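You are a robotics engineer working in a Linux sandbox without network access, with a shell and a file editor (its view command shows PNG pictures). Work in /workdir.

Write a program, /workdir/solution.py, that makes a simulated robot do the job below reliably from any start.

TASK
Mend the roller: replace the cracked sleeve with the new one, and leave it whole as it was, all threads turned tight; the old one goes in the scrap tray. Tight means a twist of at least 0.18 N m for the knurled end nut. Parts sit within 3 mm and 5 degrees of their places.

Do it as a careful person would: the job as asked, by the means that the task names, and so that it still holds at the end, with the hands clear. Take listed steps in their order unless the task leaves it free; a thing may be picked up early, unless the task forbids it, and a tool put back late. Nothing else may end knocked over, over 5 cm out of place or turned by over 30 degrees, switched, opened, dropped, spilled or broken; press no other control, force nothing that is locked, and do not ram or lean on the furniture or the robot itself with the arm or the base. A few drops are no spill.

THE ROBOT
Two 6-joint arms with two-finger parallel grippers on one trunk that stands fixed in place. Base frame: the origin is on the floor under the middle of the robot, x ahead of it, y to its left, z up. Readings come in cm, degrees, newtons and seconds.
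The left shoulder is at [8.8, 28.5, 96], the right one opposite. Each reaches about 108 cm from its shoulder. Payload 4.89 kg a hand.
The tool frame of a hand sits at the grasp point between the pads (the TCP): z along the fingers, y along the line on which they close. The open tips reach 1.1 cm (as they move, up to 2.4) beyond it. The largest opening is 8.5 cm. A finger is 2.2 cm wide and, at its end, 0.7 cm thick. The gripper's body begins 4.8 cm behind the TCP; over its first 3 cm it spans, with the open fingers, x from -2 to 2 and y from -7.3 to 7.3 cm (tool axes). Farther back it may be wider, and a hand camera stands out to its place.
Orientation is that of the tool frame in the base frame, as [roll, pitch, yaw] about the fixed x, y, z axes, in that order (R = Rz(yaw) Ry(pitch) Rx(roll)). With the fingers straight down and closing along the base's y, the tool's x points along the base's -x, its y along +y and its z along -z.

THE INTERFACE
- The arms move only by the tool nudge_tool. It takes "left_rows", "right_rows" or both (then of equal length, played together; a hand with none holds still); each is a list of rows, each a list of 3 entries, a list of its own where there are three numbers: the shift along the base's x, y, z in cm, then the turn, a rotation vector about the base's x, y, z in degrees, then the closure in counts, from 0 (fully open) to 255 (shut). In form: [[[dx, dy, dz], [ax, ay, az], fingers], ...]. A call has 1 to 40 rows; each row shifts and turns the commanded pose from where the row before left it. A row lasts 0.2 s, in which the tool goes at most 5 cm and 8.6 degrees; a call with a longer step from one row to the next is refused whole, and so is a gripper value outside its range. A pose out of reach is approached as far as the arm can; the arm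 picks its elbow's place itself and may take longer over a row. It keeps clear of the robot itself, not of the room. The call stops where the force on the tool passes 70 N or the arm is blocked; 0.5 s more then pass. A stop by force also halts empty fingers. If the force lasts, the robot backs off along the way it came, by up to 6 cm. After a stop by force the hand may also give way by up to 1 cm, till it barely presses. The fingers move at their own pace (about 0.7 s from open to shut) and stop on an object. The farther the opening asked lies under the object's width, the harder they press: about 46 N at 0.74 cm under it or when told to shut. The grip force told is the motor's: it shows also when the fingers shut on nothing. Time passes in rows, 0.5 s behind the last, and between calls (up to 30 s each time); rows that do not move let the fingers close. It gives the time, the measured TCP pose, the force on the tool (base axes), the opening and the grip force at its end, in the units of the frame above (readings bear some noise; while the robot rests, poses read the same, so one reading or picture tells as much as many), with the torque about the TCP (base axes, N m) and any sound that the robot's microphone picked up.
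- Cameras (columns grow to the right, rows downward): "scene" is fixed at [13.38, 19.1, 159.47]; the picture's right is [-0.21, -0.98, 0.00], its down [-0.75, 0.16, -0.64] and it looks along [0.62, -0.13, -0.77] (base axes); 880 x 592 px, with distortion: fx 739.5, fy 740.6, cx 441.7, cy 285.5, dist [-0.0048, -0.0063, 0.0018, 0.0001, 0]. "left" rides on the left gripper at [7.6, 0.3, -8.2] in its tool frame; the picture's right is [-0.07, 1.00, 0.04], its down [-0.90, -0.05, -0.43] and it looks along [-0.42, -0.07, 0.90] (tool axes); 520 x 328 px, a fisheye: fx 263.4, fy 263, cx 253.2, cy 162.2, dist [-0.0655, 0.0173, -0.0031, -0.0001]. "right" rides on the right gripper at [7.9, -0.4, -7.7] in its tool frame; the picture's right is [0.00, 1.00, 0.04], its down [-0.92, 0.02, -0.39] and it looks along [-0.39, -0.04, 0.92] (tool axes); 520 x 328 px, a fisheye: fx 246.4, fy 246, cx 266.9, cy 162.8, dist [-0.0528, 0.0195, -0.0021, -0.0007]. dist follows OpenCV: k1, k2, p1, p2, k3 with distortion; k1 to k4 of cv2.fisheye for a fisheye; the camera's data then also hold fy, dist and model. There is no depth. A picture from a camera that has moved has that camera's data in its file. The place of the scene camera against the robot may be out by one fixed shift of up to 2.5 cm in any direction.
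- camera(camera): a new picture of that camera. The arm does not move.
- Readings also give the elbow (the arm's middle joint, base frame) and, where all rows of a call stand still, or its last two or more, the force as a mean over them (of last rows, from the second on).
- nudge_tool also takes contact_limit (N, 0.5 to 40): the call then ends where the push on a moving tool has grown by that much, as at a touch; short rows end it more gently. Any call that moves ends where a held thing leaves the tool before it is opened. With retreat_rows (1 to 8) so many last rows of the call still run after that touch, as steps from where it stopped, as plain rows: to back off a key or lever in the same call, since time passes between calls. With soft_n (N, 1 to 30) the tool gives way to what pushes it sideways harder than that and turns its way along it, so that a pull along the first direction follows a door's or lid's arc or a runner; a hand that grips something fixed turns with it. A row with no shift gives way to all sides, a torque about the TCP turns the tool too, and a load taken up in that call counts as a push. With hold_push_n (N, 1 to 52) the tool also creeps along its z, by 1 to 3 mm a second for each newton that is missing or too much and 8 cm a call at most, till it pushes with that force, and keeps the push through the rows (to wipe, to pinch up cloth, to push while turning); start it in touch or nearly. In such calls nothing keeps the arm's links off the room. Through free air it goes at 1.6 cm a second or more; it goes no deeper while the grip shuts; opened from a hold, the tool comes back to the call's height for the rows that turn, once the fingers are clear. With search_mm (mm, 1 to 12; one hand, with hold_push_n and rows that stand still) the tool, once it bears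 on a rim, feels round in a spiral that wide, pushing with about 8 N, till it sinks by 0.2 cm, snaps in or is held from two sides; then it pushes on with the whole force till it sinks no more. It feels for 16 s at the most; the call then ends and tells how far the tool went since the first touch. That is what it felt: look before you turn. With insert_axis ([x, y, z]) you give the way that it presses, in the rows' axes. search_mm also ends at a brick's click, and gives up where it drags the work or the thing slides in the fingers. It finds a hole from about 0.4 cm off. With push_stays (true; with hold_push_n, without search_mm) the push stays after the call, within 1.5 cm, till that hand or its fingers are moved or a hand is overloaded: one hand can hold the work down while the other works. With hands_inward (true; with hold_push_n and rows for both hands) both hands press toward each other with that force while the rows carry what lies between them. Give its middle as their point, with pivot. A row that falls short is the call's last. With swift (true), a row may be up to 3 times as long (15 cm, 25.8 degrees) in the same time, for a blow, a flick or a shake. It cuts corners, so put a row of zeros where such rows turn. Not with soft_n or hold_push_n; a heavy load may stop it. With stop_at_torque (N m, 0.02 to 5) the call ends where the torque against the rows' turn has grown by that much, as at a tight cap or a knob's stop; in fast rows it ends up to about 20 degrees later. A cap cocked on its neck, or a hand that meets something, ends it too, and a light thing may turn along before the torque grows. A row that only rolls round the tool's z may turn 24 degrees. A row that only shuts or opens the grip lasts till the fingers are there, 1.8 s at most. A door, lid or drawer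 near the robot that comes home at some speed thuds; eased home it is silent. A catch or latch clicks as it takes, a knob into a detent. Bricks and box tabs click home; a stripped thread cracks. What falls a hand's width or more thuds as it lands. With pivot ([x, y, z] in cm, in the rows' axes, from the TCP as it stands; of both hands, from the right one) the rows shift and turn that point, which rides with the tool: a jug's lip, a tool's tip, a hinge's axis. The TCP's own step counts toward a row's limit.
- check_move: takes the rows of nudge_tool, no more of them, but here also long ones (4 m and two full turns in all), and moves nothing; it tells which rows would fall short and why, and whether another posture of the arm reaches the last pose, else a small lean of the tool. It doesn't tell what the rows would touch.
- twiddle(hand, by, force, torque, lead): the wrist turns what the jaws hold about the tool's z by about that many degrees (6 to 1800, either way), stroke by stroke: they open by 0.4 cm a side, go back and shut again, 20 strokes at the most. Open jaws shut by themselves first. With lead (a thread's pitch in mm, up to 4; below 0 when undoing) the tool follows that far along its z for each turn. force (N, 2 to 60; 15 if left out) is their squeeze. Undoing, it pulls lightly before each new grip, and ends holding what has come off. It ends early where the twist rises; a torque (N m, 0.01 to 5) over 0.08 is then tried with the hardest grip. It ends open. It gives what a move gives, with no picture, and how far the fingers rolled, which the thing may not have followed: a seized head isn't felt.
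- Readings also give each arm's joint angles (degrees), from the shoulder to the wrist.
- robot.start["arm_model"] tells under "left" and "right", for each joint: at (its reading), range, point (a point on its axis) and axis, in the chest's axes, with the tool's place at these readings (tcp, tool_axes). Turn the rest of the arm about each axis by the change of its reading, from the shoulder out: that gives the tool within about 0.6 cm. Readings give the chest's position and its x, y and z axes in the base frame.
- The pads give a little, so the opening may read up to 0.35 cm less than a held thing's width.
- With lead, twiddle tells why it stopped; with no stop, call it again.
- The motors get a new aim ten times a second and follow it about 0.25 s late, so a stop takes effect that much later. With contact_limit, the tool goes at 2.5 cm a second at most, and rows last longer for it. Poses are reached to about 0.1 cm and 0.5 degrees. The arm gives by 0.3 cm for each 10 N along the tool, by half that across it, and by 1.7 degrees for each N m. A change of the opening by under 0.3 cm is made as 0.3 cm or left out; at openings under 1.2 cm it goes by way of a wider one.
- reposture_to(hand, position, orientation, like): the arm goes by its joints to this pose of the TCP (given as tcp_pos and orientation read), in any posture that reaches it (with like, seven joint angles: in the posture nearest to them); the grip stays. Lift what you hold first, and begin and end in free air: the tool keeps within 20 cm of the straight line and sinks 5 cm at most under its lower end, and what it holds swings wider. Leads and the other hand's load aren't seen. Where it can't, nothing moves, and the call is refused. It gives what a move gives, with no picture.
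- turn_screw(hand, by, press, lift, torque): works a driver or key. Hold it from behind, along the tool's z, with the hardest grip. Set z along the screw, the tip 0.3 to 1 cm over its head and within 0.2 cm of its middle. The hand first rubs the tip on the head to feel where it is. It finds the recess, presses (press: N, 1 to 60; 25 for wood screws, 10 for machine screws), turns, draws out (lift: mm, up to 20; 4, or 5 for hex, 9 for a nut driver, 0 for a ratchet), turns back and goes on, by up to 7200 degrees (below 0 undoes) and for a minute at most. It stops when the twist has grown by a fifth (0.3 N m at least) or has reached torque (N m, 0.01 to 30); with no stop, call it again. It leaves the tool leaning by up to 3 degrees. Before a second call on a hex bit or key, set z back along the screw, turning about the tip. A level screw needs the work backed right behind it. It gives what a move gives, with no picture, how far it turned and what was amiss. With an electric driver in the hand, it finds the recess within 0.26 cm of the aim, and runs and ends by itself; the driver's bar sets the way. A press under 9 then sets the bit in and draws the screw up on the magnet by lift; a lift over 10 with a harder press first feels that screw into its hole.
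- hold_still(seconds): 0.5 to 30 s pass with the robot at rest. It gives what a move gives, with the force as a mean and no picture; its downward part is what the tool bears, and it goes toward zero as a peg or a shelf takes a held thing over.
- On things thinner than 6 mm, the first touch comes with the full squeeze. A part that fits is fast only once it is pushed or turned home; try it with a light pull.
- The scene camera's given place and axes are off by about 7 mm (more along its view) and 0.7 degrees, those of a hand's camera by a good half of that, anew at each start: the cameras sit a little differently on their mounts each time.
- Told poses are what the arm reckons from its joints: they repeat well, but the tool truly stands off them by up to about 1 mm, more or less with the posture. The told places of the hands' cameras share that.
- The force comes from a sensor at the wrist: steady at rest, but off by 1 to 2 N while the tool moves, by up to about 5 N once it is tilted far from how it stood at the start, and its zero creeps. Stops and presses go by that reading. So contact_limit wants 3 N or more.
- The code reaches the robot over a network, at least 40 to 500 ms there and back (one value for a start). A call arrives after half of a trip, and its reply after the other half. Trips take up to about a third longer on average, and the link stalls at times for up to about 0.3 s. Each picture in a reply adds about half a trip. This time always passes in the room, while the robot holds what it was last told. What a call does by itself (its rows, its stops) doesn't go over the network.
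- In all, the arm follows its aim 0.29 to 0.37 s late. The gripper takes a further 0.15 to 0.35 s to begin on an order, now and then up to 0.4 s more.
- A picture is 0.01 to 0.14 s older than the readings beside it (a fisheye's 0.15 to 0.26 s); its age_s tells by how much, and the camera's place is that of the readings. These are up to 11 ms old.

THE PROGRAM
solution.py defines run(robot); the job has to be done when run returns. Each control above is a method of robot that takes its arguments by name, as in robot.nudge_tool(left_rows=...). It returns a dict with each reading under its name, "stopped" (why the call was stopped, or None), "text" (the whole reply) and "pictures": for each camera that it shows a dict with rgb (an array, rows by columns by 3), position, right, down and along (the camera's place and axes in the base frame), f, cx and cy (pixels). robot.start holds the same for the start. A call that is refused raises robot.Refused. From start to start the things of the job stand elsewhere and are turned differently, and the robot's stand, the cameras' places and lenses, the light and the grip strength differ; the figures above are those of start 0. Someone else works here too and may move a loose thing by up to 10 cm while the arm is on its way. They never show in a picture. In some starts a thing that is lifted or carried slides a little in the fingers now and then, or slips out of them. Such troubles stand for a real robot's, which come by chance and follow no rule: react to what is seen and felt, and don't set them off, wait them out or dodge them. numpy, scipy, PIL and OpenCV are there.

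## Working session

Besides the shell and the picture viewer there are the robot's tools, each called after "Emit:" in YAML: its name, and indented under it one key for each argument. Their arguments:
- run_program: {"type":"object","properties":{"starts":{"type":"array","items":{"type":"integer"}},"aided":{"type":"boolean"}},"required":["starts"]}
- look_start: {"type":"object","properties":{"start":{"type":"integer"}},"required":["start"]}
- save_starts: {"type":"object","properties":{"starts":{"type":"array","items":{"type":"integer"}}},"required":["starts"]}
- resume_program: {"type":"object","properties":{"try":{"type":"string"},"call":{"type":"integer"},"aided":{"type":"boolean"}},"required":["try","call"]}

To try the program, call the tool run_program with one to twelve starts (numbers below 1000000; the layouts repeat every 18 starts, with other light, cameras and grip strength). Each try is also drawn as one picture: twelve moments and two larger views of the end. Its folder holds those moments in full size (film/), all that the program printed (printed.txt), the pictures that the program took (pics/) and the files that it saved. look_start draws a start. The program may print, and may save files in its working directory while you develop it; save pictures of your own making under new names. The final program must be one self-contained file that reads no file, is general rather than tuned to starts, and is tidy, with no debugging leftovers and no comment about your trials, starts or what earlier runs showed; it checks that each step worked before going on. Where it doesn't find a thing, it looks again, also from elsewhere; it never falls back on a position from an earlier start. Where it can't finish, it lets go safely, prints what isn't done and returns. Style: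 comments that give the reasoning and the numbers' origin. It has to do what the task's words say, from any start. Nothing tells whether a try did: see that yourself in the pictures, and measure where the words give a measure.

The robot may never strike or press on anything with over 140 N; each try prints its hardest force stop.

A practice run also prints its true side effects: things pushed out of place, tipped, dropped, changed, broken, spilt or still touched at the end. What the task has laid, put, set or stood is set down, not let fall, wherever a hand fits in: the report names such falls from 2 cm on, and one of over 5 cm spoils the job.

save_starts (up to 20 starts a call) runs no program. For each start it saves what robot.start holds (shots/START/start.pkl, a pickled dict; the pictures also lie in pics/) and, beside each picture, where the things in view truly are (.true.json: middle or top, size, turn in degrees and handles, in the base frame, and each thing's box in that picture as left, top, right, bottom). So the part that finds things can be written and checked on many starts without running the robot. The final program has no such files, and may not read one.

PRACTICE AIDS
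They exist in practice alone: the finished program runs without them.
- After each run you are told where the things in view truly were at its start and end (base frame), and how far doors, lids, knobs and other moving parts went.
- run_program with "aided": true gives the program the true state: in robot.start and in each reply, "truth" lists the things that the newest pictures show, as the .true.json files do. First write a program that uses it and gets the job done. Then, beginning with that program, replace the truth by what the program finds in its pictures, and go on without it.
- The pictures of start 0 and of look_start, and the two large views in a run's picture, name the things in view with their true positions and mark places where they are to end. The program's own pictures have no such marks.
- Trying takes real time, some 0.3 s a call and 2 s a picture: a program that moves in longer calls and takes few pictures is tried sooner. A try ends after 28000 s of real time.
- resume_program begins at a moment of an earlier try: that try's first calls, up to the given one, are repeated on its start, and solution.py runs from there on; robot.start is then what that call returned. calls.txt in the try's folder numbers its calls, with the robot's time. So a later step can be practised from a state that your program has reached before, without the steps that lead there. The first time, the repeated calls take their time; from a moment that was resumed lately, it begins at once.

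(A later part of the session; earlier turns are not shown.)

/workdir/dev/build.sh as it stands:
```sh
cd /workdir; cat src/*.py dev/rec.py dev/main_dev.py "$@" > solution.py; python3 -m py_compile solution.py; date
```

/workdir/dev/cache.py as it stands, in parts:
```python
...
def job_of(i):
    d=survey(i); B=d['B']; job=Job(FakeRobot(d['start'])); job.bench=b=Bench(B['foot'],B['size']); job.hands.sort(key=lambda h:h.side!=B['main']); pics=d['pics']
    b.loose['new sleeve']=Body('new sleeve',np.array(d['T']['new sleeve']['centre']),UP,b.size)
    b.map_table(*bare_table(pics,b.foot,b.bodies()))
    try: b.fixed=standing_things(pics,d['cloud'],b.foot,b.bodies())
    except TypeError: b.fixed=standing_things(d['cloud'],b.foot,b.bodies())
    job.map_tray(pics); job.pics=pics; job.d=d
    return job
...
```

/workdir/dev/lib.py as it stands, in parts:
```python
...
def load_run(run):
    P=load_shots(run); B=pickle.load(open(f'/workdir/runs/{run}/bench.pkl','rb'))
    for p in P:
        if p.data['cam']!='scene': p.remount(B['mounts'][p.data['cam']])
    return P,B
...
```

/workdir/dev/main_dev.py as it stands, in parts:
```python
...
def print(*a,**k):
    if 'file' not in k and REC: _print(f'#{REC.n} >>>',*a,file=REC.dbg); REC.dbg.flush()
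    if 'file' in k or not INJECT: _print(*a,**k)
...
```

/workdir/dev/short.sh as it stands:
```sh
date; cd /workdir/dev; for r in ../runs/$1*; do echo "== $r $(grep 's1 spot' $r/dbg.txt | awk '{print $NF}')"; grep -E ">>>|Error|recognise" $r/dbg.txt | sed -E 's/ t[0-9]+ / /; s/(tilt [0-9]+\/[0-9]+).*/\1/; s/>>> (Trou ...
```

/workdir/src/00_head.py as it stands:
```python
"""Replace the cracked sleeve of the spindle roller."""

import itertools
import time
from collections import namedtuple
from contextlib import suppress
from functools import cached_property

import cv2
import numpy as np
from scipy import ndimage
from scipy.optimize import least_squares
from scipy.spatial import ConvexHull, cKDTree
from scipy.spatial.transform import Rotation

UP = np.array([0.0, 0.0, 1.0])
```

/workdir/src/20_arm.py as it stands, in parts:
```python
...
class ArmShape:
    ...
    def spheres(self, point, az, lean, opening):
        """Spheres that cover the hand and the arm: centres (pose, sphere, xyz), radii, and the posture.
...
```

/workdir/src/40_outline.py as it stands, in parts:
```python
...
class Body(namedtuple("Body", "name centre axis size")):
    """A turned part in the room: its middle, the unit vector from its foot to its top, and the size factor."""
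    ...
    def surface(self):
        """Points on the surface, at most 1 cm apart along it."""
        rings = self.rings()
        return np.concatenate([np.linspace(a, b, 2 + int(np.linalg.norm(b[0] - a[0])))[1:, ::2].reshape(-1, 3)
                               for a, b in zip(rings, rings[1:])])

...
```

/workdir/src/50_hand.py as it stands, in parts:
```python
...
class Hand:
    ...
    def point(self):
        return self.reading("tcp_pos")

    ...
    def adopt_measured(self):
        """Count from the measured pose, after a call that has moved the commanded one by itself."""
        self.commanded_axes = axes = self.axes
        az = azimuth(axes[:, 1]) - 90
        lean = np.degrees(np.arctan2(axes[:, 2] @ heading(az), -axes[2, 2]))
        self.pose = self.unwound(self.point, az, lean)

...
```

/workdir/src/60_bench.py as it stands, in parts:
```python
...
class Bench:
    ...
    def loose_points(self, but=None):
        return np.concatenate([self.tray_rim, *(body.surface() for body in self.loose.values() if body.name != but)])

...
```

Emit:
run_program:
  starts: [0,2,4,5,7,10,14,15]
  aided: true

```text
start 0: the program ran to its end; ended at 1236 s after 583 calls; force stops 0; side effects: none; picture: runs/019_start0/film.png
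truly, at the start (base frame, cm): new sleeve middle [56.5, 15.6, 76.5], turned -116.0 degrees; end flange middle [67.3, 9.4, 87.4], turned -44.0 degrees; brass collar middle [67.3, 9.4, 88.5], turned -44.0 degrees; roller handle middle [67.3, 9.4, 91.1], turned -44.0 degrees; knurled end nut middle [67.3, 9.4, 94.1], turned -44.0 degrees; cracked sleeve middle [67.3, 9.4, 82.9], turned -44.0 degrees; scrap top [87.6, -13.1, 73.1], turned -48.0 degrees; leaflet middle [74.9, 36.5, 86.7], turned -39.0 degrees; roller spindle middle [67.3, 9.4, 83.9], turned -44.0 degrees
truly, at the end (base frame, cm): new sleeve middle [67.3, 9.4, 82.9], turned 125.0 degrees; end flange middle [67.3, 9.4, 87.4], turned 0.0 degrees; brass collar middle [67.3, 9.4, 88.5], turned -53.0 degrees; roller handle middle [67.3, 9.4, 91.1], turned 170.0 degrees; knurled end nut middle [67.3, 9.4, 94.1], turned -17.0 degrees; cracked sleeve middle [87.8, -13.3, 77.0], turned -135.0 degrees; scrap top [87.6, -13.1, 73.1], turned -48.0 degrees

start 2: the program ran to its end; ended at 1110 s after 511 calls; force stops 0; side effects: none; picture: runs/019_start2/film.png
truly, at the start (base frame, cm): new sleeve middle [44.7, 7.4, 77.3], turned -90.0 degrees; end flange middle [64.8, 3.8, 88.4], turned -5.0 degrees; brass collar middle [64.8, 3.8, 89.5], turned -5.0 degrees; roller handle middle [64.8, 3.8, 92.2], turned -5.0 degrees; knurled end nut middle [64.8, 3.8, 95.2], turned -5.0 degrees; cracked sleeve middle [64.8, 3.8, 83.8], turned -5.0 degrees; scrap top [95.6, -2.7, 73.8], turned 13.0 degrees; leaflet middle [66.9, 38.4, 87.1], turned -11.0 degrees
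truly, at the end (base frame, cm): new sleeve middle [64.8, 3.8, 83.8], turned 16.0 degrees; end flange middle [64.8, 3.8, 88.4], turned -6.0 degrees; brass collar middle [64.8, 3.8, 89.5], turned -83.0 degrees; roller handle middle [64.7, 3.8, 92.2], turned -153.0 degrees; knurled end nut middle [64.8, 3.8, 95.2], turned 2.0 degrees; cracked sleeve middle [96.5, -3.0, 77.8], turned 62.0 degrees

start 4: the program ran to its end; ended at 565 s after 219 calls; force stops 0; side effects: none; picture: runs/019_start4/film.png
truly, at the start (base frame, cm): new sleeve middle [57.0, 20.2, 77.1], turned -56.0 degrees; end flange middle [65.9, 9.2, 87.9], turned -41.0 degrees; brass collar middle [65.9, 9.2, 89.0], turned -41.0 degrees; roller handle middle [65.9, 9.2, 91.6], turned -41.0 degrees; knurled end nut middle [65.9, 9.2, 94.6], turned -41.0 degrees; cracked sleeve middle [65.9, 9.2, 83.5], turned -41.0 degrees; scrap top [87.2, -13.9, 73.6], turned -50.0 degrees; leaflet middle [83.1, 28.8, 86.3], turned -52.0 degrees; roller spindle middle [65.9, 9.2, 84.4], turned -41.0 degrees
truly, at the end (base frame, cm): new sleeve middle [65.9, 9.2, 83.5], turned -112.0 degrees; end flange middle [65.8, 9.2, 87.9], turned 1.0 degrees; brass collar middle [73.1, 16.5, 73.7], turned 87.0 degrees; roller handle middle [72.5, 1.5, 75.4], turned 7.0 degrees; knurled end nut middle [78.5, 7.4, 74.1], turned 118.0 degrees; cracked sleeve middle [87.7, -14.1, 77.5], turned -133.0 degrees; scrap top [87.3, -13.9, 73.6], turned -50.0 degrees; roller spindle middle [65.9, 9.2, 84.4], turned -40.0 degrees; leaflet middle [83.1, 28.8, 86.3], turned -52.0 degrees; scrap tray middle [87.3, -13.9, 74.7], turned -50.0 degrees

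start 5: the program ran to its end; ended at 981 s after 466 calls; force stops 0; side effects: none; picture: runs/019_start5/film.png
truly, at the start (base frame, cm): new sleeve middle [46.1, -6.1, 77.8], turned 5.0 degrees; end flange middle [69.6, 4.9, 88.9], turned 2.0 degrees; brass collar middle [69.6, 4.9, 90.0], turned 2.0 degrees; roller handle middle [69.6, 4.9, 92.7], turned 2.0 degrees; knurled end nut middle [69.6, 4.9, 95.8], turned 2.0 degrees; cracked sleeve middle [69.6, 4.9, 84.3], turned 2.0 degrees; scrap top [97.7, 1.2, 74.2], turned -13.0 degrees; leaflet middle [59.1, 44.4, 87.2], turned 9.0 degrees; roller spindle middle [69.6, 4.9, 85.3], turned 2.0 degrees
truly, at the end (base frame, cm): new sleeve middle [69.6, 5.0, 84.3], turned 16.0 degrees; end flange middle [69.6, 4.9, 88.9], turned 166.0 degrees; brass collar middle [69.6, 4.9, 90.0], turned -122.0 degrees; roller handle middle [69.6, 4.9, 92.7], turned 112.0 degrees; knurled end nut middle [69.6, 4.9, 95.8], turned -152.0 degrees; cracked sleeve middle [98.3, 1.3, 78.2], turned 71.0 degrees; scrap top [97.8, 1.2, 74.2], turned -13.0 degrees; leaflet middle [59.1, 44.4, 87.2], turned 9.0 degrees

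start 7: the program ran to its end; ended at 1208 s after 573 calls; force stops 0; side effects: none; picture: runs/019_start7/film.png
truly, at the start (base frame, cm): new sleeve middle [58.4, 1.6, 75.9], turned -40.0 degrees; end flange middle [67.5, -6.2, 86.6], turned -93.0 degrees; brass collar middle [67.5, -6.2, 87.6], turned -93.0 degrees; roller handle middle [67.5, -6.2, 90.2], turned -93.0 degrees; knurled end nut middle [67.5, -6.2, 93.1], turned -93.0 degrees; cracked sleeve middle [67.5, -6.2, 82.2], turned -93.0 degrees; scrap top [61.0, -36.7, 72.5], turned -73.0 degrees; scrap tray middle [61.0, -36.7, 73.6], turned -73.0 degrees; purple woodcut piece middle [57.4, -54.3, 73.1], turned 77.0 degrees; grey woodcut piece middle [66.5, -53.1, 73.0], turned 35.0 degrees
truly, at the end (base frame, cm): new sleeve middle [67.5, -6.2, 82.2], turned 155.0 degrees; end flange middle [67.5, -6.2, 86.6], turned -124.0 degrees; brass collar middle [67.5, -6.2, 87.6], turned 54.0 degrees; roller handle middle [67.5, -6.2, 90.2], turned 108.0 degrees; knurled end nut middle [67.5, -6.2, 93.1], turned -166.0 degrees; cracked sleeve middle [60.8, -36.8, 76.3], turned 161.0 degrees; scrap top [61.0, -36.7, 72.5], turned -73.0 degrees

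start 10: the program ran to its end; ended at 951 s after 426 calls; force stops 0; side effects: none; picture: runs/019_start10/film.png
truly, at the start (base frame, cm): new sleeve middle [63.4, 19.1, 76.1], turned 82.0 degrees; end flange middle [75.9, 13.2, 86.9], turned -48.0 degrees; brass collar middle [75.9, 13.2, 87.9], turned -48.0 degrees; roller handle middle [75.9, 13.2, 90.5], turned -48.0 degrees; knurled end nut middle [75.9, 13.2, 93.5], turned -48.0 degrees; cracked sleeve middle [75.9, 13.2, 82.4], turned -48.0 degrees; scrap top [94.0, -11.9, 72.7], turned -47.0 degrees
truly, at the end (base frame, cm): new sleeve middle [75.9, 13.2, 82.4], turned 99.0 degrees; end flange middle [75.9, 13.3, 86.9], turned -61.0 degrees; brass collar middle [75.9, 13.3, 87.9], turned 49.0 degrees; roller handle middle [75.9, 13.3, 90.5], turned -21.0 degrees; knurled end nut middle [75.9, 13.2, 93.5], turned 171.0 degrees; cracked sleeve middle [93.7, -11.3, 76.5], turned 66.0 degrees; scrap top [94.0, -11.9, 72.7], turned -47.0 degrees

start 14: the program ran to its end; ended at 883 s after 414 calls; force stops 0; side effects: none; picture: runs/019_start14/film.png
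truly, at the start (base frame, cm): new sleeve middle [63.0, 6.3, 76.4], turned -61.0 degrees; end flange middle [58.9, -9.3, 87.0], turned -45.0 degrees; brass collar middle [58.9, -9.3, 88.1], turned -45.0 degrees; roller handle middle [58.9, -9.3, 90.6], turned -45.0 degrees; knurled end nut middle [58.9, -9.3, 93.5], turned -45.0 degrees; cracked sleeve middle [58.9, -9.3, 82.7], turned -45.0 degrees; scrap top [76.5, -29.7, 73.1], turned -44.0 degrees; roller spindle middle [58.9, -9.3, 83.6], turned -45.0 degrees; leaflet middle [78.8, 22.8, 85.3], turned -47.0 degrees; scrap tray middle [76.5, -29.7, 74.2], turned -44.0 degrees
truly, at the end (base frame, cm): new sleeve middle [58.8, -9.3, 82.6], turned -92.0 degrees; end flange middle [58.9, -9.3, 87.0], turned 22.0 degrees; brass collar middle [58.9, -9.3, 88.1], turned 136.0 degrees; roller handle middle [58.9, -9.3, 90.6], turned 164.0 degrees; knurled end nut middle [58.9, -9.3, 93.5], turned 54.0 degrees; cracked sleeve middle [76.9, -30.1, 76.9], turned -147.0 degrees; scrap top [76.5, -29.7, 73.1], turned -44.0 degrees

start 15: the program ran to its end; ended at 940 s after 413 calls; force stops 0; side effects: none; picture: runs/019_start15/film.png
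truly, at the start (base frame, cm): new sleeve middle [58.3, 20.7, 76.1], turned 32.0 degrees; end flange middle [63.0, -3.4, 87.7], turned -90.0 degrees; brass collar middle [63.0, -3.4, 88.9], turned -90.0 degrees; roller handle middle [63.0, -3.4, 91.6], turned -90.0 degrees; knurled end nut middle [63.0, -3.4, 94.8], turned -90.0 degrees; cracked sleeve middle [63.0, -3.4, 82.9], turned -90.0 degrees; scrap top [58.4, -34.2, 72.4], turned -93.0 degrees; roller spindle middle [63.0, -3.4, 83.9], turned -90.0 degrees; scrap tray middle [58.4, -34.2, 73.5], turned -93.0 degrees
truly, at the end (base frame, cm): new sleeve middle [63.1, -3.4, 82.9], turned -79.0 degrees; end flange middle [63.1, -3.4, 87.7], turned -116.0 degrees; brass collar middle [63.0, -3.3, 88.9], turned 57.0 degrees; roller handle middle [63.0, -3.4, 91.6], turned -102.0 degrees; knurled end nut middle [63.0, -3.4, 94.8], turned -158.0 degrees; cracked sleeve middle [58.4, -34.6, 76.5], turned -176.0 degrees; scrap top [58.4, -34.2, 72.4], turned -93.0 degrees
```

```bash
bash /workdir/dev/short.sh 019
```

```text
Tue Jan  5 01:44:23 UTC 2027
== ../runs/019_start0 0.80
#68 the nut left the fingers.|#86 s22 R nut tilt 0/0|#155 the new sleeve left the fingers.|#173 s52 R new sleeve tilt 90/90|#213 INJECTED flange edge [65.72  4.29].|#241 s70 R flange tilt 13/13|#248 the flange left the fingers.|#276 s81 R flange NONE true [61.3, 3.9, 73.3] 0 [56.54  8.8  73.29] None|#282 s84 R flange NONE true [61.3, 3.9, 73.3] 0 [88.64 -8.3  73.29] None|#289 s87 R flange NONE true [61.3, 3.9, 73.3] 0 [ 83.24 -15.2   73.29] None|#295 s90 R flange NONE true [61.3, 3.9, 73.3] 0 [65.38  3.85 73.29] None|#303 s94 R flange tilt 0/0|#331 INJECTED collar roll [69.28 24.31].|#349 s107 R collar tilt 90/90|#366 s112 R collar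 tilt 0/0|#390 the handle left the fingers.|#408 s125 R handle NONE true [75.1, 2.9, 74.8] 0 [ 83.24 -15.2   74.84] None|#414 s128 R handle tilt 0/0|#442 INJECTED nut edge [64.64  5.33].|#470 s143 R nut tilt 0/20|#472 the nut is not where it was.|#500 s154 R nut tilt 0/20|#569 The nut is tightened to 0.42 N m.|#583 The roller is mended.|
== ../runs/019_start10 0.43
#143 the new sleeve left the fingers.|#159 s47 R new sleeve tilt 90/90|#159 cramped new sleeve left [-0.86  0.7 ] [ 0.87 -0.26 -0.41] 25|#177 s53 R new sleeve tilt 90/90|#196 the new sleeve left the fingers.|#222 s67 R new sleeve tilt 0/0|#263 the collar left the fingers.|#281 s84 R collar tilt 0/0|#326 INJECTED nut roll [82.09 21.3 ].|#344 s101 R nut tilt 89/90|#361 s106 R nut tilt 0/0|#412 The nut is tightened to 0.42 N m.|#426 The roller is mended.|
== ../runs/019_start14 0.56
#80 the handle left the fingers.|#98 s26 R handle tilt 90/90|#192 INJECTED collar roll [63.11  0.15].|#210 s60 R collar tilt 90/90|#227 s65 R collar tilt 0/0|#244 cramped handle right [-0.21  0.  ] [ 0.   -1.   -0.01] -25|#297 INJECTED nut edge [62.69 -6.34].|#325 s90 R nut tilt 0/17|#400 The nut is tightened to 0.41 N m.|#414 The roller is mended.|
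== ../runs/019_start15 0.69
#162 INJECTED flange edge [65.56 -8.2 ].|#190 s52 R flange tilt 9/13|#230 INJECTED collar roll [77.58 -6.9 ].|#248 s68 R collar tilt 0/0|#267 the handle is not where it was.|#285 s81 R handle tilt 0/0|#313 INJECTED nut roll [ 85.22 -10.61].|#332 s94 R nut tilt 91/90|#349 s99 R nut tilt 0/0|#399 The nut is tightened to 0.50 N m.|#413 The roller is mended.|
== ../runs/019_start2 1.00
#145 INJECTED new sleeve roll [66.82 22.9 ].|#163 s46 R new sleeve tilt 90/90|#220 INJECTED collar edge [65.45 -1.13].|#248 s68 R collar tilt 0/22|#254 the collar left the fingers.|#282 s79 R collar tilt 0/19|#284 the collar is not where it was.|#312 s90 R collar tilt 0/19|#352 INJECTED handle roll [63.02 14.41].|#370 s106 R handle tilt 90/90|#410 INJECTED nut roll [56.34  9.58].|#429 s122 R nut tilt 89/90|#446 s127 R nut tilt 0/0|#497 The nut is tightened to 0.50 N m.|#511 The roller is mended.|
== ../runs/019_start4 0.93
#106 the flange left the fingers.|#124 s34 R flange tilt 0/0|#192 INJECTED collar roll [71.57 17.61].|#194 the right arm has no clear path to [ 66.4   8.8 107. ].|#197 the right arm has no clear path to [ 65.9   9.3 100. ].|#219 Not done: fit the collar, fit the handle, fit the nut, check the tray.|
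== ../runs/019_start5 0.87
#93 the collar left the fingers.|#111 s30 R collar tilt 0/180|#176 INJECTED flange edge [66.86  0.04].|#204 s58 R flange tilt 0/0|#232 INJECTED collar roll [71.72 19.89].|#250 s71 R collar tilt 0/0|#292 INJECTED handle roll [57.31 24.95].|#310 s90 R handle tilt 90/90|#316 the handle left the fingers.|#344 s101 R handle tilt 90/90|#375 the nut is not where it was.|#393 s117 R nut tilt 0/0|#452 The nut is tightened to 0.45 N m.|#466 The roller is mended.|
== ../runs/019_start7 0.73
#117 the old sleeve left the fingers.|#166 s47 R old sleeve tilt 0/0|#199 INJECTED new sleeve roll [82.85 -5.11].|#218 s64 R new sleeve tilt 90/90|#275 INJECTED collar edge [65.96 -1.31].|#303 s86 R collar tilt 0/25|#305 the collar is not where it was.|#333 s97 R collar tilt 0/25|#351 the collar left the fingers.|#379 s111 R collar tilt 0/0|#407 INJECTED handle roll [79.03 -4.21].|#425 s124 R handle tilt 90/90|#468 INJECTED nut edge [69.99 -1.52].|#496 s143 R nut tilt 22/21|#559 The nut is tightened to 0.50 N m.|#573 The roller is mended.|
```

```bash
cd /workdir/runs; sed -n '186,200p' 019_start4/log.txt | cut -c1-170; echo; sed -n '114,166p' 019_start7/log.txt | grep -v camera | sed -E 's/ T \[[^]]*\]//' | cut -c1-170 | head -24; grep -E "^#1(1[7-9]|[2-6][0-9]) " 019_start7/dbg.txt | grep -v "changed\|spot" | cut -c1-130
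```

```text
186 491.4 nudge r 1 [0 0 0]  [79.06, -0.83, 76.0] [-179.8, 39.9, 170.2] F [-1.0, 1.0, 1.4] T [-0.07, 0.07, -0.09] w 1.85 47.9 
187 493.2 nudge r 3 [0. 0. 4.]  [79.05, -0.83, 79.99] [-179.8, 39.8, 170.2] F [-0.7, 0.2, 1.0] T [0.01, 0.1, -0.01] w 1.85 48.6 
188 500.6 nudge r 31 [-6.19 16.6  -0.21]  [72.9, 15.78, 79.75] [179.8, -50.1, 126.5] F [-1.0, 0.0, 2.5] T [-0.3, -0.28, -0.12] w 1.85 48.3 
189 505.8 nudge r 20 [ 0.  0. -4.] {'contact_limit': 4.0} [72.94, 15.81, 75.68] [179.9, -50.1, 126.4] F [-1.1, 0.2, 2.9] T [-0.35, -0.32, -0.11] w 1.85 48.8 
190 507.5 nudge r 1 [0 0 0]  [72.94, 15.81, 75.79] [179.8, -50.1, 126.4] F [-1.2, 0.5, 3.0] T [-0.38, -0.31, -0.09] w 4.92 0.0 
191 509.2 nudge r 3 [2.02 1.48 5.  ]  [74.95, 17.22, 80.74] [179.8, -50.0, 126.4] F [-1.4, 0.3, 2.1] T [-0.29, -0.25, -0.14] w 4.92 0.1 
192 512.2 hold_ r 0 0.0 {'seconds': 2} [74.95, 17.21, 80.73] [179.8, -50.1, 126.4] F [-1.3, 0.6, 2.1] T [-0.32, -0.24, -0.1] w 4.92 0.1 
193 513.9 nudge r 1 [0 0 0]  [74.95, 17.21, 80.74] [179.8, -50.1, 126.4] F [-1.3, 0.5, 1.8] T [-0.27, -0.23, -0.12] w 5.92 0.2 
194 515.2 nudge r 1 [0. 0. 0.]  [74.95, 17.22, 80.74] [179.8, -50.1, 126.4] F [-1.5, 0.6, 1.9] T [-0.3, -0.25, -0.12] w 5.92 0.0 
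195 518.7 nudge r 1 [0 0 0]  [74.95, 17.21, 80.74] [179.8, -50.1, 126.4] F [-1.3, 0.6, 1.9] T [-0.3, -0.23, -0.11] w 6.92 0.2 
196 520.0 nudge r 1 [0. 0. 0.]  [74.95, 17.22, 80.74] [179.8, -50.1, 126.4] F [-1.4, 0.6, 2.0] T [-0.32, -0.25, -0.12] w 6.92 0.1 
197 521.3 nudge r 1 [0. 0. 0.]  [74.95, 17.22, 80.74] [179.8, -50.1, 126.4] F [-1.3, 0.6, 1.8] T [-0.29, -0.23, -0.12] w 6.92 0.1 
198 524.8 nudge r 1 [0 0 0]  [74.95, 17.21, 80.74] [179.8, -50.1, 126.4] F [-1.2, 0.8, 2.0] T [-0.32, -0.23, -0.1] w 7.92 0.2 
199 526.1 nudge r 1 [0. 0. 0.]  [74.95, 17.22, 80.74] [179.8, -50.1, 126.4] F [-1.4, 0.6, 2.1] T [-0.31, -0.25, -0.12] w 7.92 0.0 
200 527.5 nudge r 1 [0. 0. 0.]  [74.95, 17.22, 80.74] [179.8, -50.1, 126.4] F [-1.3, 0.8, 2.0] T [-0.32, -0.23, -0.1] w 7.92 0.0 

114 265.8 nudge r 8 [ -0.    -0.01 -11.86]  [67.16, -6.72, 86.69] [-179.9, 45.0, -115.7] F [-0.8, -2.2, 0.1] w 7.53 0.2 
115 267.8 nudge r 5 [ 0.   0.  -1.5] {'contact_limit': 4.0} [67.15, -6.72, 85.21] [-179.9, 44.9, -115.7] F [-0.5, -2.7, -0.3] w 7.53 0.1 
116 270.2 nudge r 1 [0 0 0]  [67.16, -6.74, 85.23] [-179.8, 44.9, -115.7] F [0.0, -2.4, -0.1] w 4.48 26.1 
117 274.3 nudge r 36 [ 0.    0.   17.58] {'contact_limit': 12} [67.14, -6.75, 93.61] [-179.7, 45.0, -115.6] F [-0.5, -2.4, -0.8] w 4.05 0.0 stopped in row 18 (right hand)
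118 275.6 nudge r 1 [0 0 0]  [67.14, -6.74, 93.62] [-179.7, 45.0, -115.6] F [-0.3, -2.4, -1.0] w 5.05 0.1 
119 277.2 nudge r 4 [0.   0.   4.94]  [67.11, -6.71, 98.53] [-179.7, 45.0, -115.6] F [-0.3, -1.9, -0.5] w 5.0 0.0 
120 278.2 nudge r 1 [0. 0. 0.]  [67.12, -6.71, 98.54] [-179.7, 45.0, -115.6] F [-0.3, -2.0, -0.6] w 5.05 0.0 
121 279.9 nudge r 1 [ 0.03 -0.11  0.  ]  [67.14, -6.84, 98.54] [-179.7, 45.0, -115.6] F [-0.7, -2.2, -0.5] w 7.53 0.1 
123 284.1 nudge r 14 [-0.77  0.06  8.45]  [66.47, -6.84, 106.94] [179.8, -0.1, -16.7] F [-0.1, 0.0, -0.1] w 8.53 0.0 
125 287.2 nudge r 9 [0. 0. 0.]  [66.43, -6.83, 106.97] [179.9, -0.1, -88.7] F [0.2, 0.3, -0.5] w 8.53 0.1 
127 290.3 nudge r 9 [0. 0. 0.]  [66.43, -6.83, 106.97] [179.9, 0.0, -160.8] F [0.3, 0.1, 0.1] w 8.53 0.0 
129 293.3 nudge r 9 [0. 0. 0.]  [66.44, -6.83, 106.96] [179.9, -0.1, 127.3] F [0.0, -0.2, -0.2] w 8.53 0.0 
131 296.4 nudge r 9 [0. 0. 0.]  [66.45, -6.84, 106.96] [179.9, -0.2, 55.3] F [0.1, -0.1, -0.1] w 8.53 0.0 
133 303.8 nudge r 25 [ 0.77 -0.06 -8.45]  [67.21, -6.89, 98.52] [179.9, 45.0, -115.4] F [-0.2, -1.9, -0.2] w 7.53 0.0 
135 306.7 nudge r 8 [ -0.03  -0.02 -11.86]  [67.24, -6.89, 86.65] [179.9, 45.1, -115.5] F [-0.3, -2.3, -0.3] w 7.53 0.0 
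136 308.5 nudge r 5 [ 0.   0.  -1.5] {'contact_limit': 4.0} [67.27, -6.9, 85.11] [179.9, 45.0, -115.5] F [-0.5, -2.6, -0.5] w 7.53 0.1 
137 310.8 nudge r 1 [0 0 0]  [67.25, -6.9, 85.13] [179.9, 45.0, -115.5] F [-0.8, -2.5, -0.3] w 4.48 26.0 
138 318.8 nudge r 36 [ 0.    0.   17.59] {'contact_limit': 12} [67.2, -6.84, 102.75] [179.9, 45.0, -115.5] F [-0.3, -2.6, -2.8] w 4.43 24.1 
140 322.8 nudge r 26 [ -7.1  -29.91 -18.95]  [75.7, -9.91, 87.85] [179.9, 45.1, -115.4] F [-0.6, -2.3, -0.5] w 4.0 0.1 stopped in row 11 (right hand): the held thing left
141 325.2 nudge r 8 [ 0.   0.  10.7]  [75.69, -9.97, 98.55] [179.9, 45.0, -115.5] F [0.0, -2.0, -0.5] w 4.0 0.1 
142 326.7 nudge r 3 [-8.53  3.05  0.  ]  [67.14, -6.88, 98.56] [-179.9, 45.1, -115.6] F [-0.1, -2.3, -0.3] w 7.48 0.0 
144 328.3 nudge r 1 [0. 0. 0.]  [67.15, -6.89, 98.56] [-180.0, 45.1, -115.6] F [-0.2, -2.6, -0.6] w 7.48 0.1 
146 331.3 nudge r 8 [ -0.01   0.01 -11.86]  [67.2, -6.9, 86.77] [-180.0, 45.1, -115.5] F [-0.2, -2.3, -0.1] w 7.48 0.1 
147 333.1 nudge r 5 [ 0.   0.  -1.5] {'contact_limit': 4.0} [67.16, -6.88, 85.2] [-180.0, 45.1, -115.6] F [-0.9, -2.6, -0.3] w 7.48 0.0 
#117 >>> Trouble: the old sleeve left the fingers.
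#122 t280 s30 on_spindle old sleeve err [ 0.05 -0.01  0.07] tilt 0/0 0.92 0.84 0.03
#134 t304 s36 on_spindle old sleeve err [ 0.06 -0.01  0.05] tilt 0/0 0.88 0.84 0.02
#139 t319 s37 held old sleeve err [0.   0.01 0.06] tilt 0/0 
#140 >>> Trouble: the old sleeve left the fingers.
#143 t327 s38 on_spindle old sleeve NONE true [76.0, -9.3, 75.9] 0 0.37 0.12 15.72
#145 t328 s39 on_spindle old sleeve NONE true [76.0, -9.3, 75.9] 0 0.34 0.13 15.85
#166 t370 s47 recognise old sleeve err [-0.02  0.03  0.08] tilt 0/0 [75.58 -9.19 76.02] [0. 0. 1.]
#167 t374 s47 miss   [ 0.08 -0.18  0.03]
#168 t374 s48 find_again old sleeve err [-0.02 -0.01  0.1 ] tilt 0/0 0.98
```

```bash
cd /workdir/dev; cat > t29.py <<'E'
from t22 import *
import re
run='019_start4'; j=job_of(run); b=j.bench; P,B=load_run(run); b.stack=B['stack']; b.loose={}; T=P[-1].data['truth']
for n in ('nut','handle','old sleeve'): b.loose[n]=Body(n,np.array(T[TN[n]]['centre']),UP,b.size)
L=open(f'../runs/{run}/log.txt').read().split('\n'); h=j.hands[0]
for k in (189,190,192,193,195,196,217):
    m=re.search(r'(\[[-\d., ]+,[-\d., ]+\]) (\[[-\d., ]+\]) F.* w (\S+)',L[k])
    if not m: continue
    h.reply={'right_tcp_pos':eval(m[1]),'right_orientation':eval(m[2]),'right_gripper_width':float(m[3])}; h.adopt_measured(); p=h.pose
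    c,r,J=h.shape.spheres(p.point[None],np.array([p.az]),np.array([p.lean]),h.opening)
    g=cKDTree(np.concatenate([x.surface() for x in b.roller])).query(c[0])[0]-r; g2=cKDTree(np.r_[b.fixed,b.loose_points()]).query(c[0])[0]-r
    print(k+1,p,g.min().round(1),g.argmin(),g2.min().round(1),g2.argmin(),J['spare'],J['roll'])
E
python3 t29.py
```

```text
190 Pose(point=array([72.94, 15.81, 75.79]), az=np.float64(-53.75343328677469), lean=np.float64(-50.10024245253722)) 1.8 10 1.7 17 [2.3] [-65.74]
191 Pose(point=array([74.95, 17.22, 80.74]), az=np.float64(-53.75320914573006), lean=np.float64(-50.00024289868062)) 3.7 10 2.5 11 [-0.2] [-66.37]
193 Pose(point=array([74.95, 17.21, 80.74]), az=np.float64(-53.75343328677468), lean=np.float64(-50.10024245253722)) 3.3 10 2.2 11 [-0.2] [-66.3]
194 Pose(point=array([74.95, 17.22, 80.74]), az=np.float64(-53.75343328677469), lean=np.float64(-50.10024245253722)) 3.3 10 2.1 11 [-0.2] [-66.3]
196 Pose(point=array([74.95, 17.22, 80.74]), az=np.float64(-53.75343328677469), lean=np.float64(-50.10024245253722)) 2.9 10 1.9 11 [-0.2] [-66.3]
197 Pose(point=array([74.95, 17.22, 80.74]), az=np.float64(-53.75343328677469), lean=np.float64(-50.10024245253722)) 2.9 10 1.9 11 [-0.2] [-66.3]
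218 Pose(point=array([74.95, 17.21, 80.74]), az=np.float64(-53.75343328677468), lean=np.float64(-50.10024245253722)) 2.3 10 1.6 11 [-0.2] [-66.3]
```

```bash
cd /workdir && ls && wc -l src/*.py && cat build.sh && cat src/00_head.py src/10_picture.py src/20_arm.py
```

```text
__pycache__
dev
pics
runs
shots
solution.py
src
start0
    18 src/00_head.py
   148 src/10_picture.py
   110 src/20_arm.py
    42 src/30_spot.py
    66 src/35_calib.py
   226 src/40_outline.py
   127 src/45_room.py
    91 src/47_measure.py
   161 src/50_hand.py
   330 src/60_bench.py
   582 src/70_job.py
    13 src/90_run.py
  1914 totalcat: build.sh: No such file or directory
```

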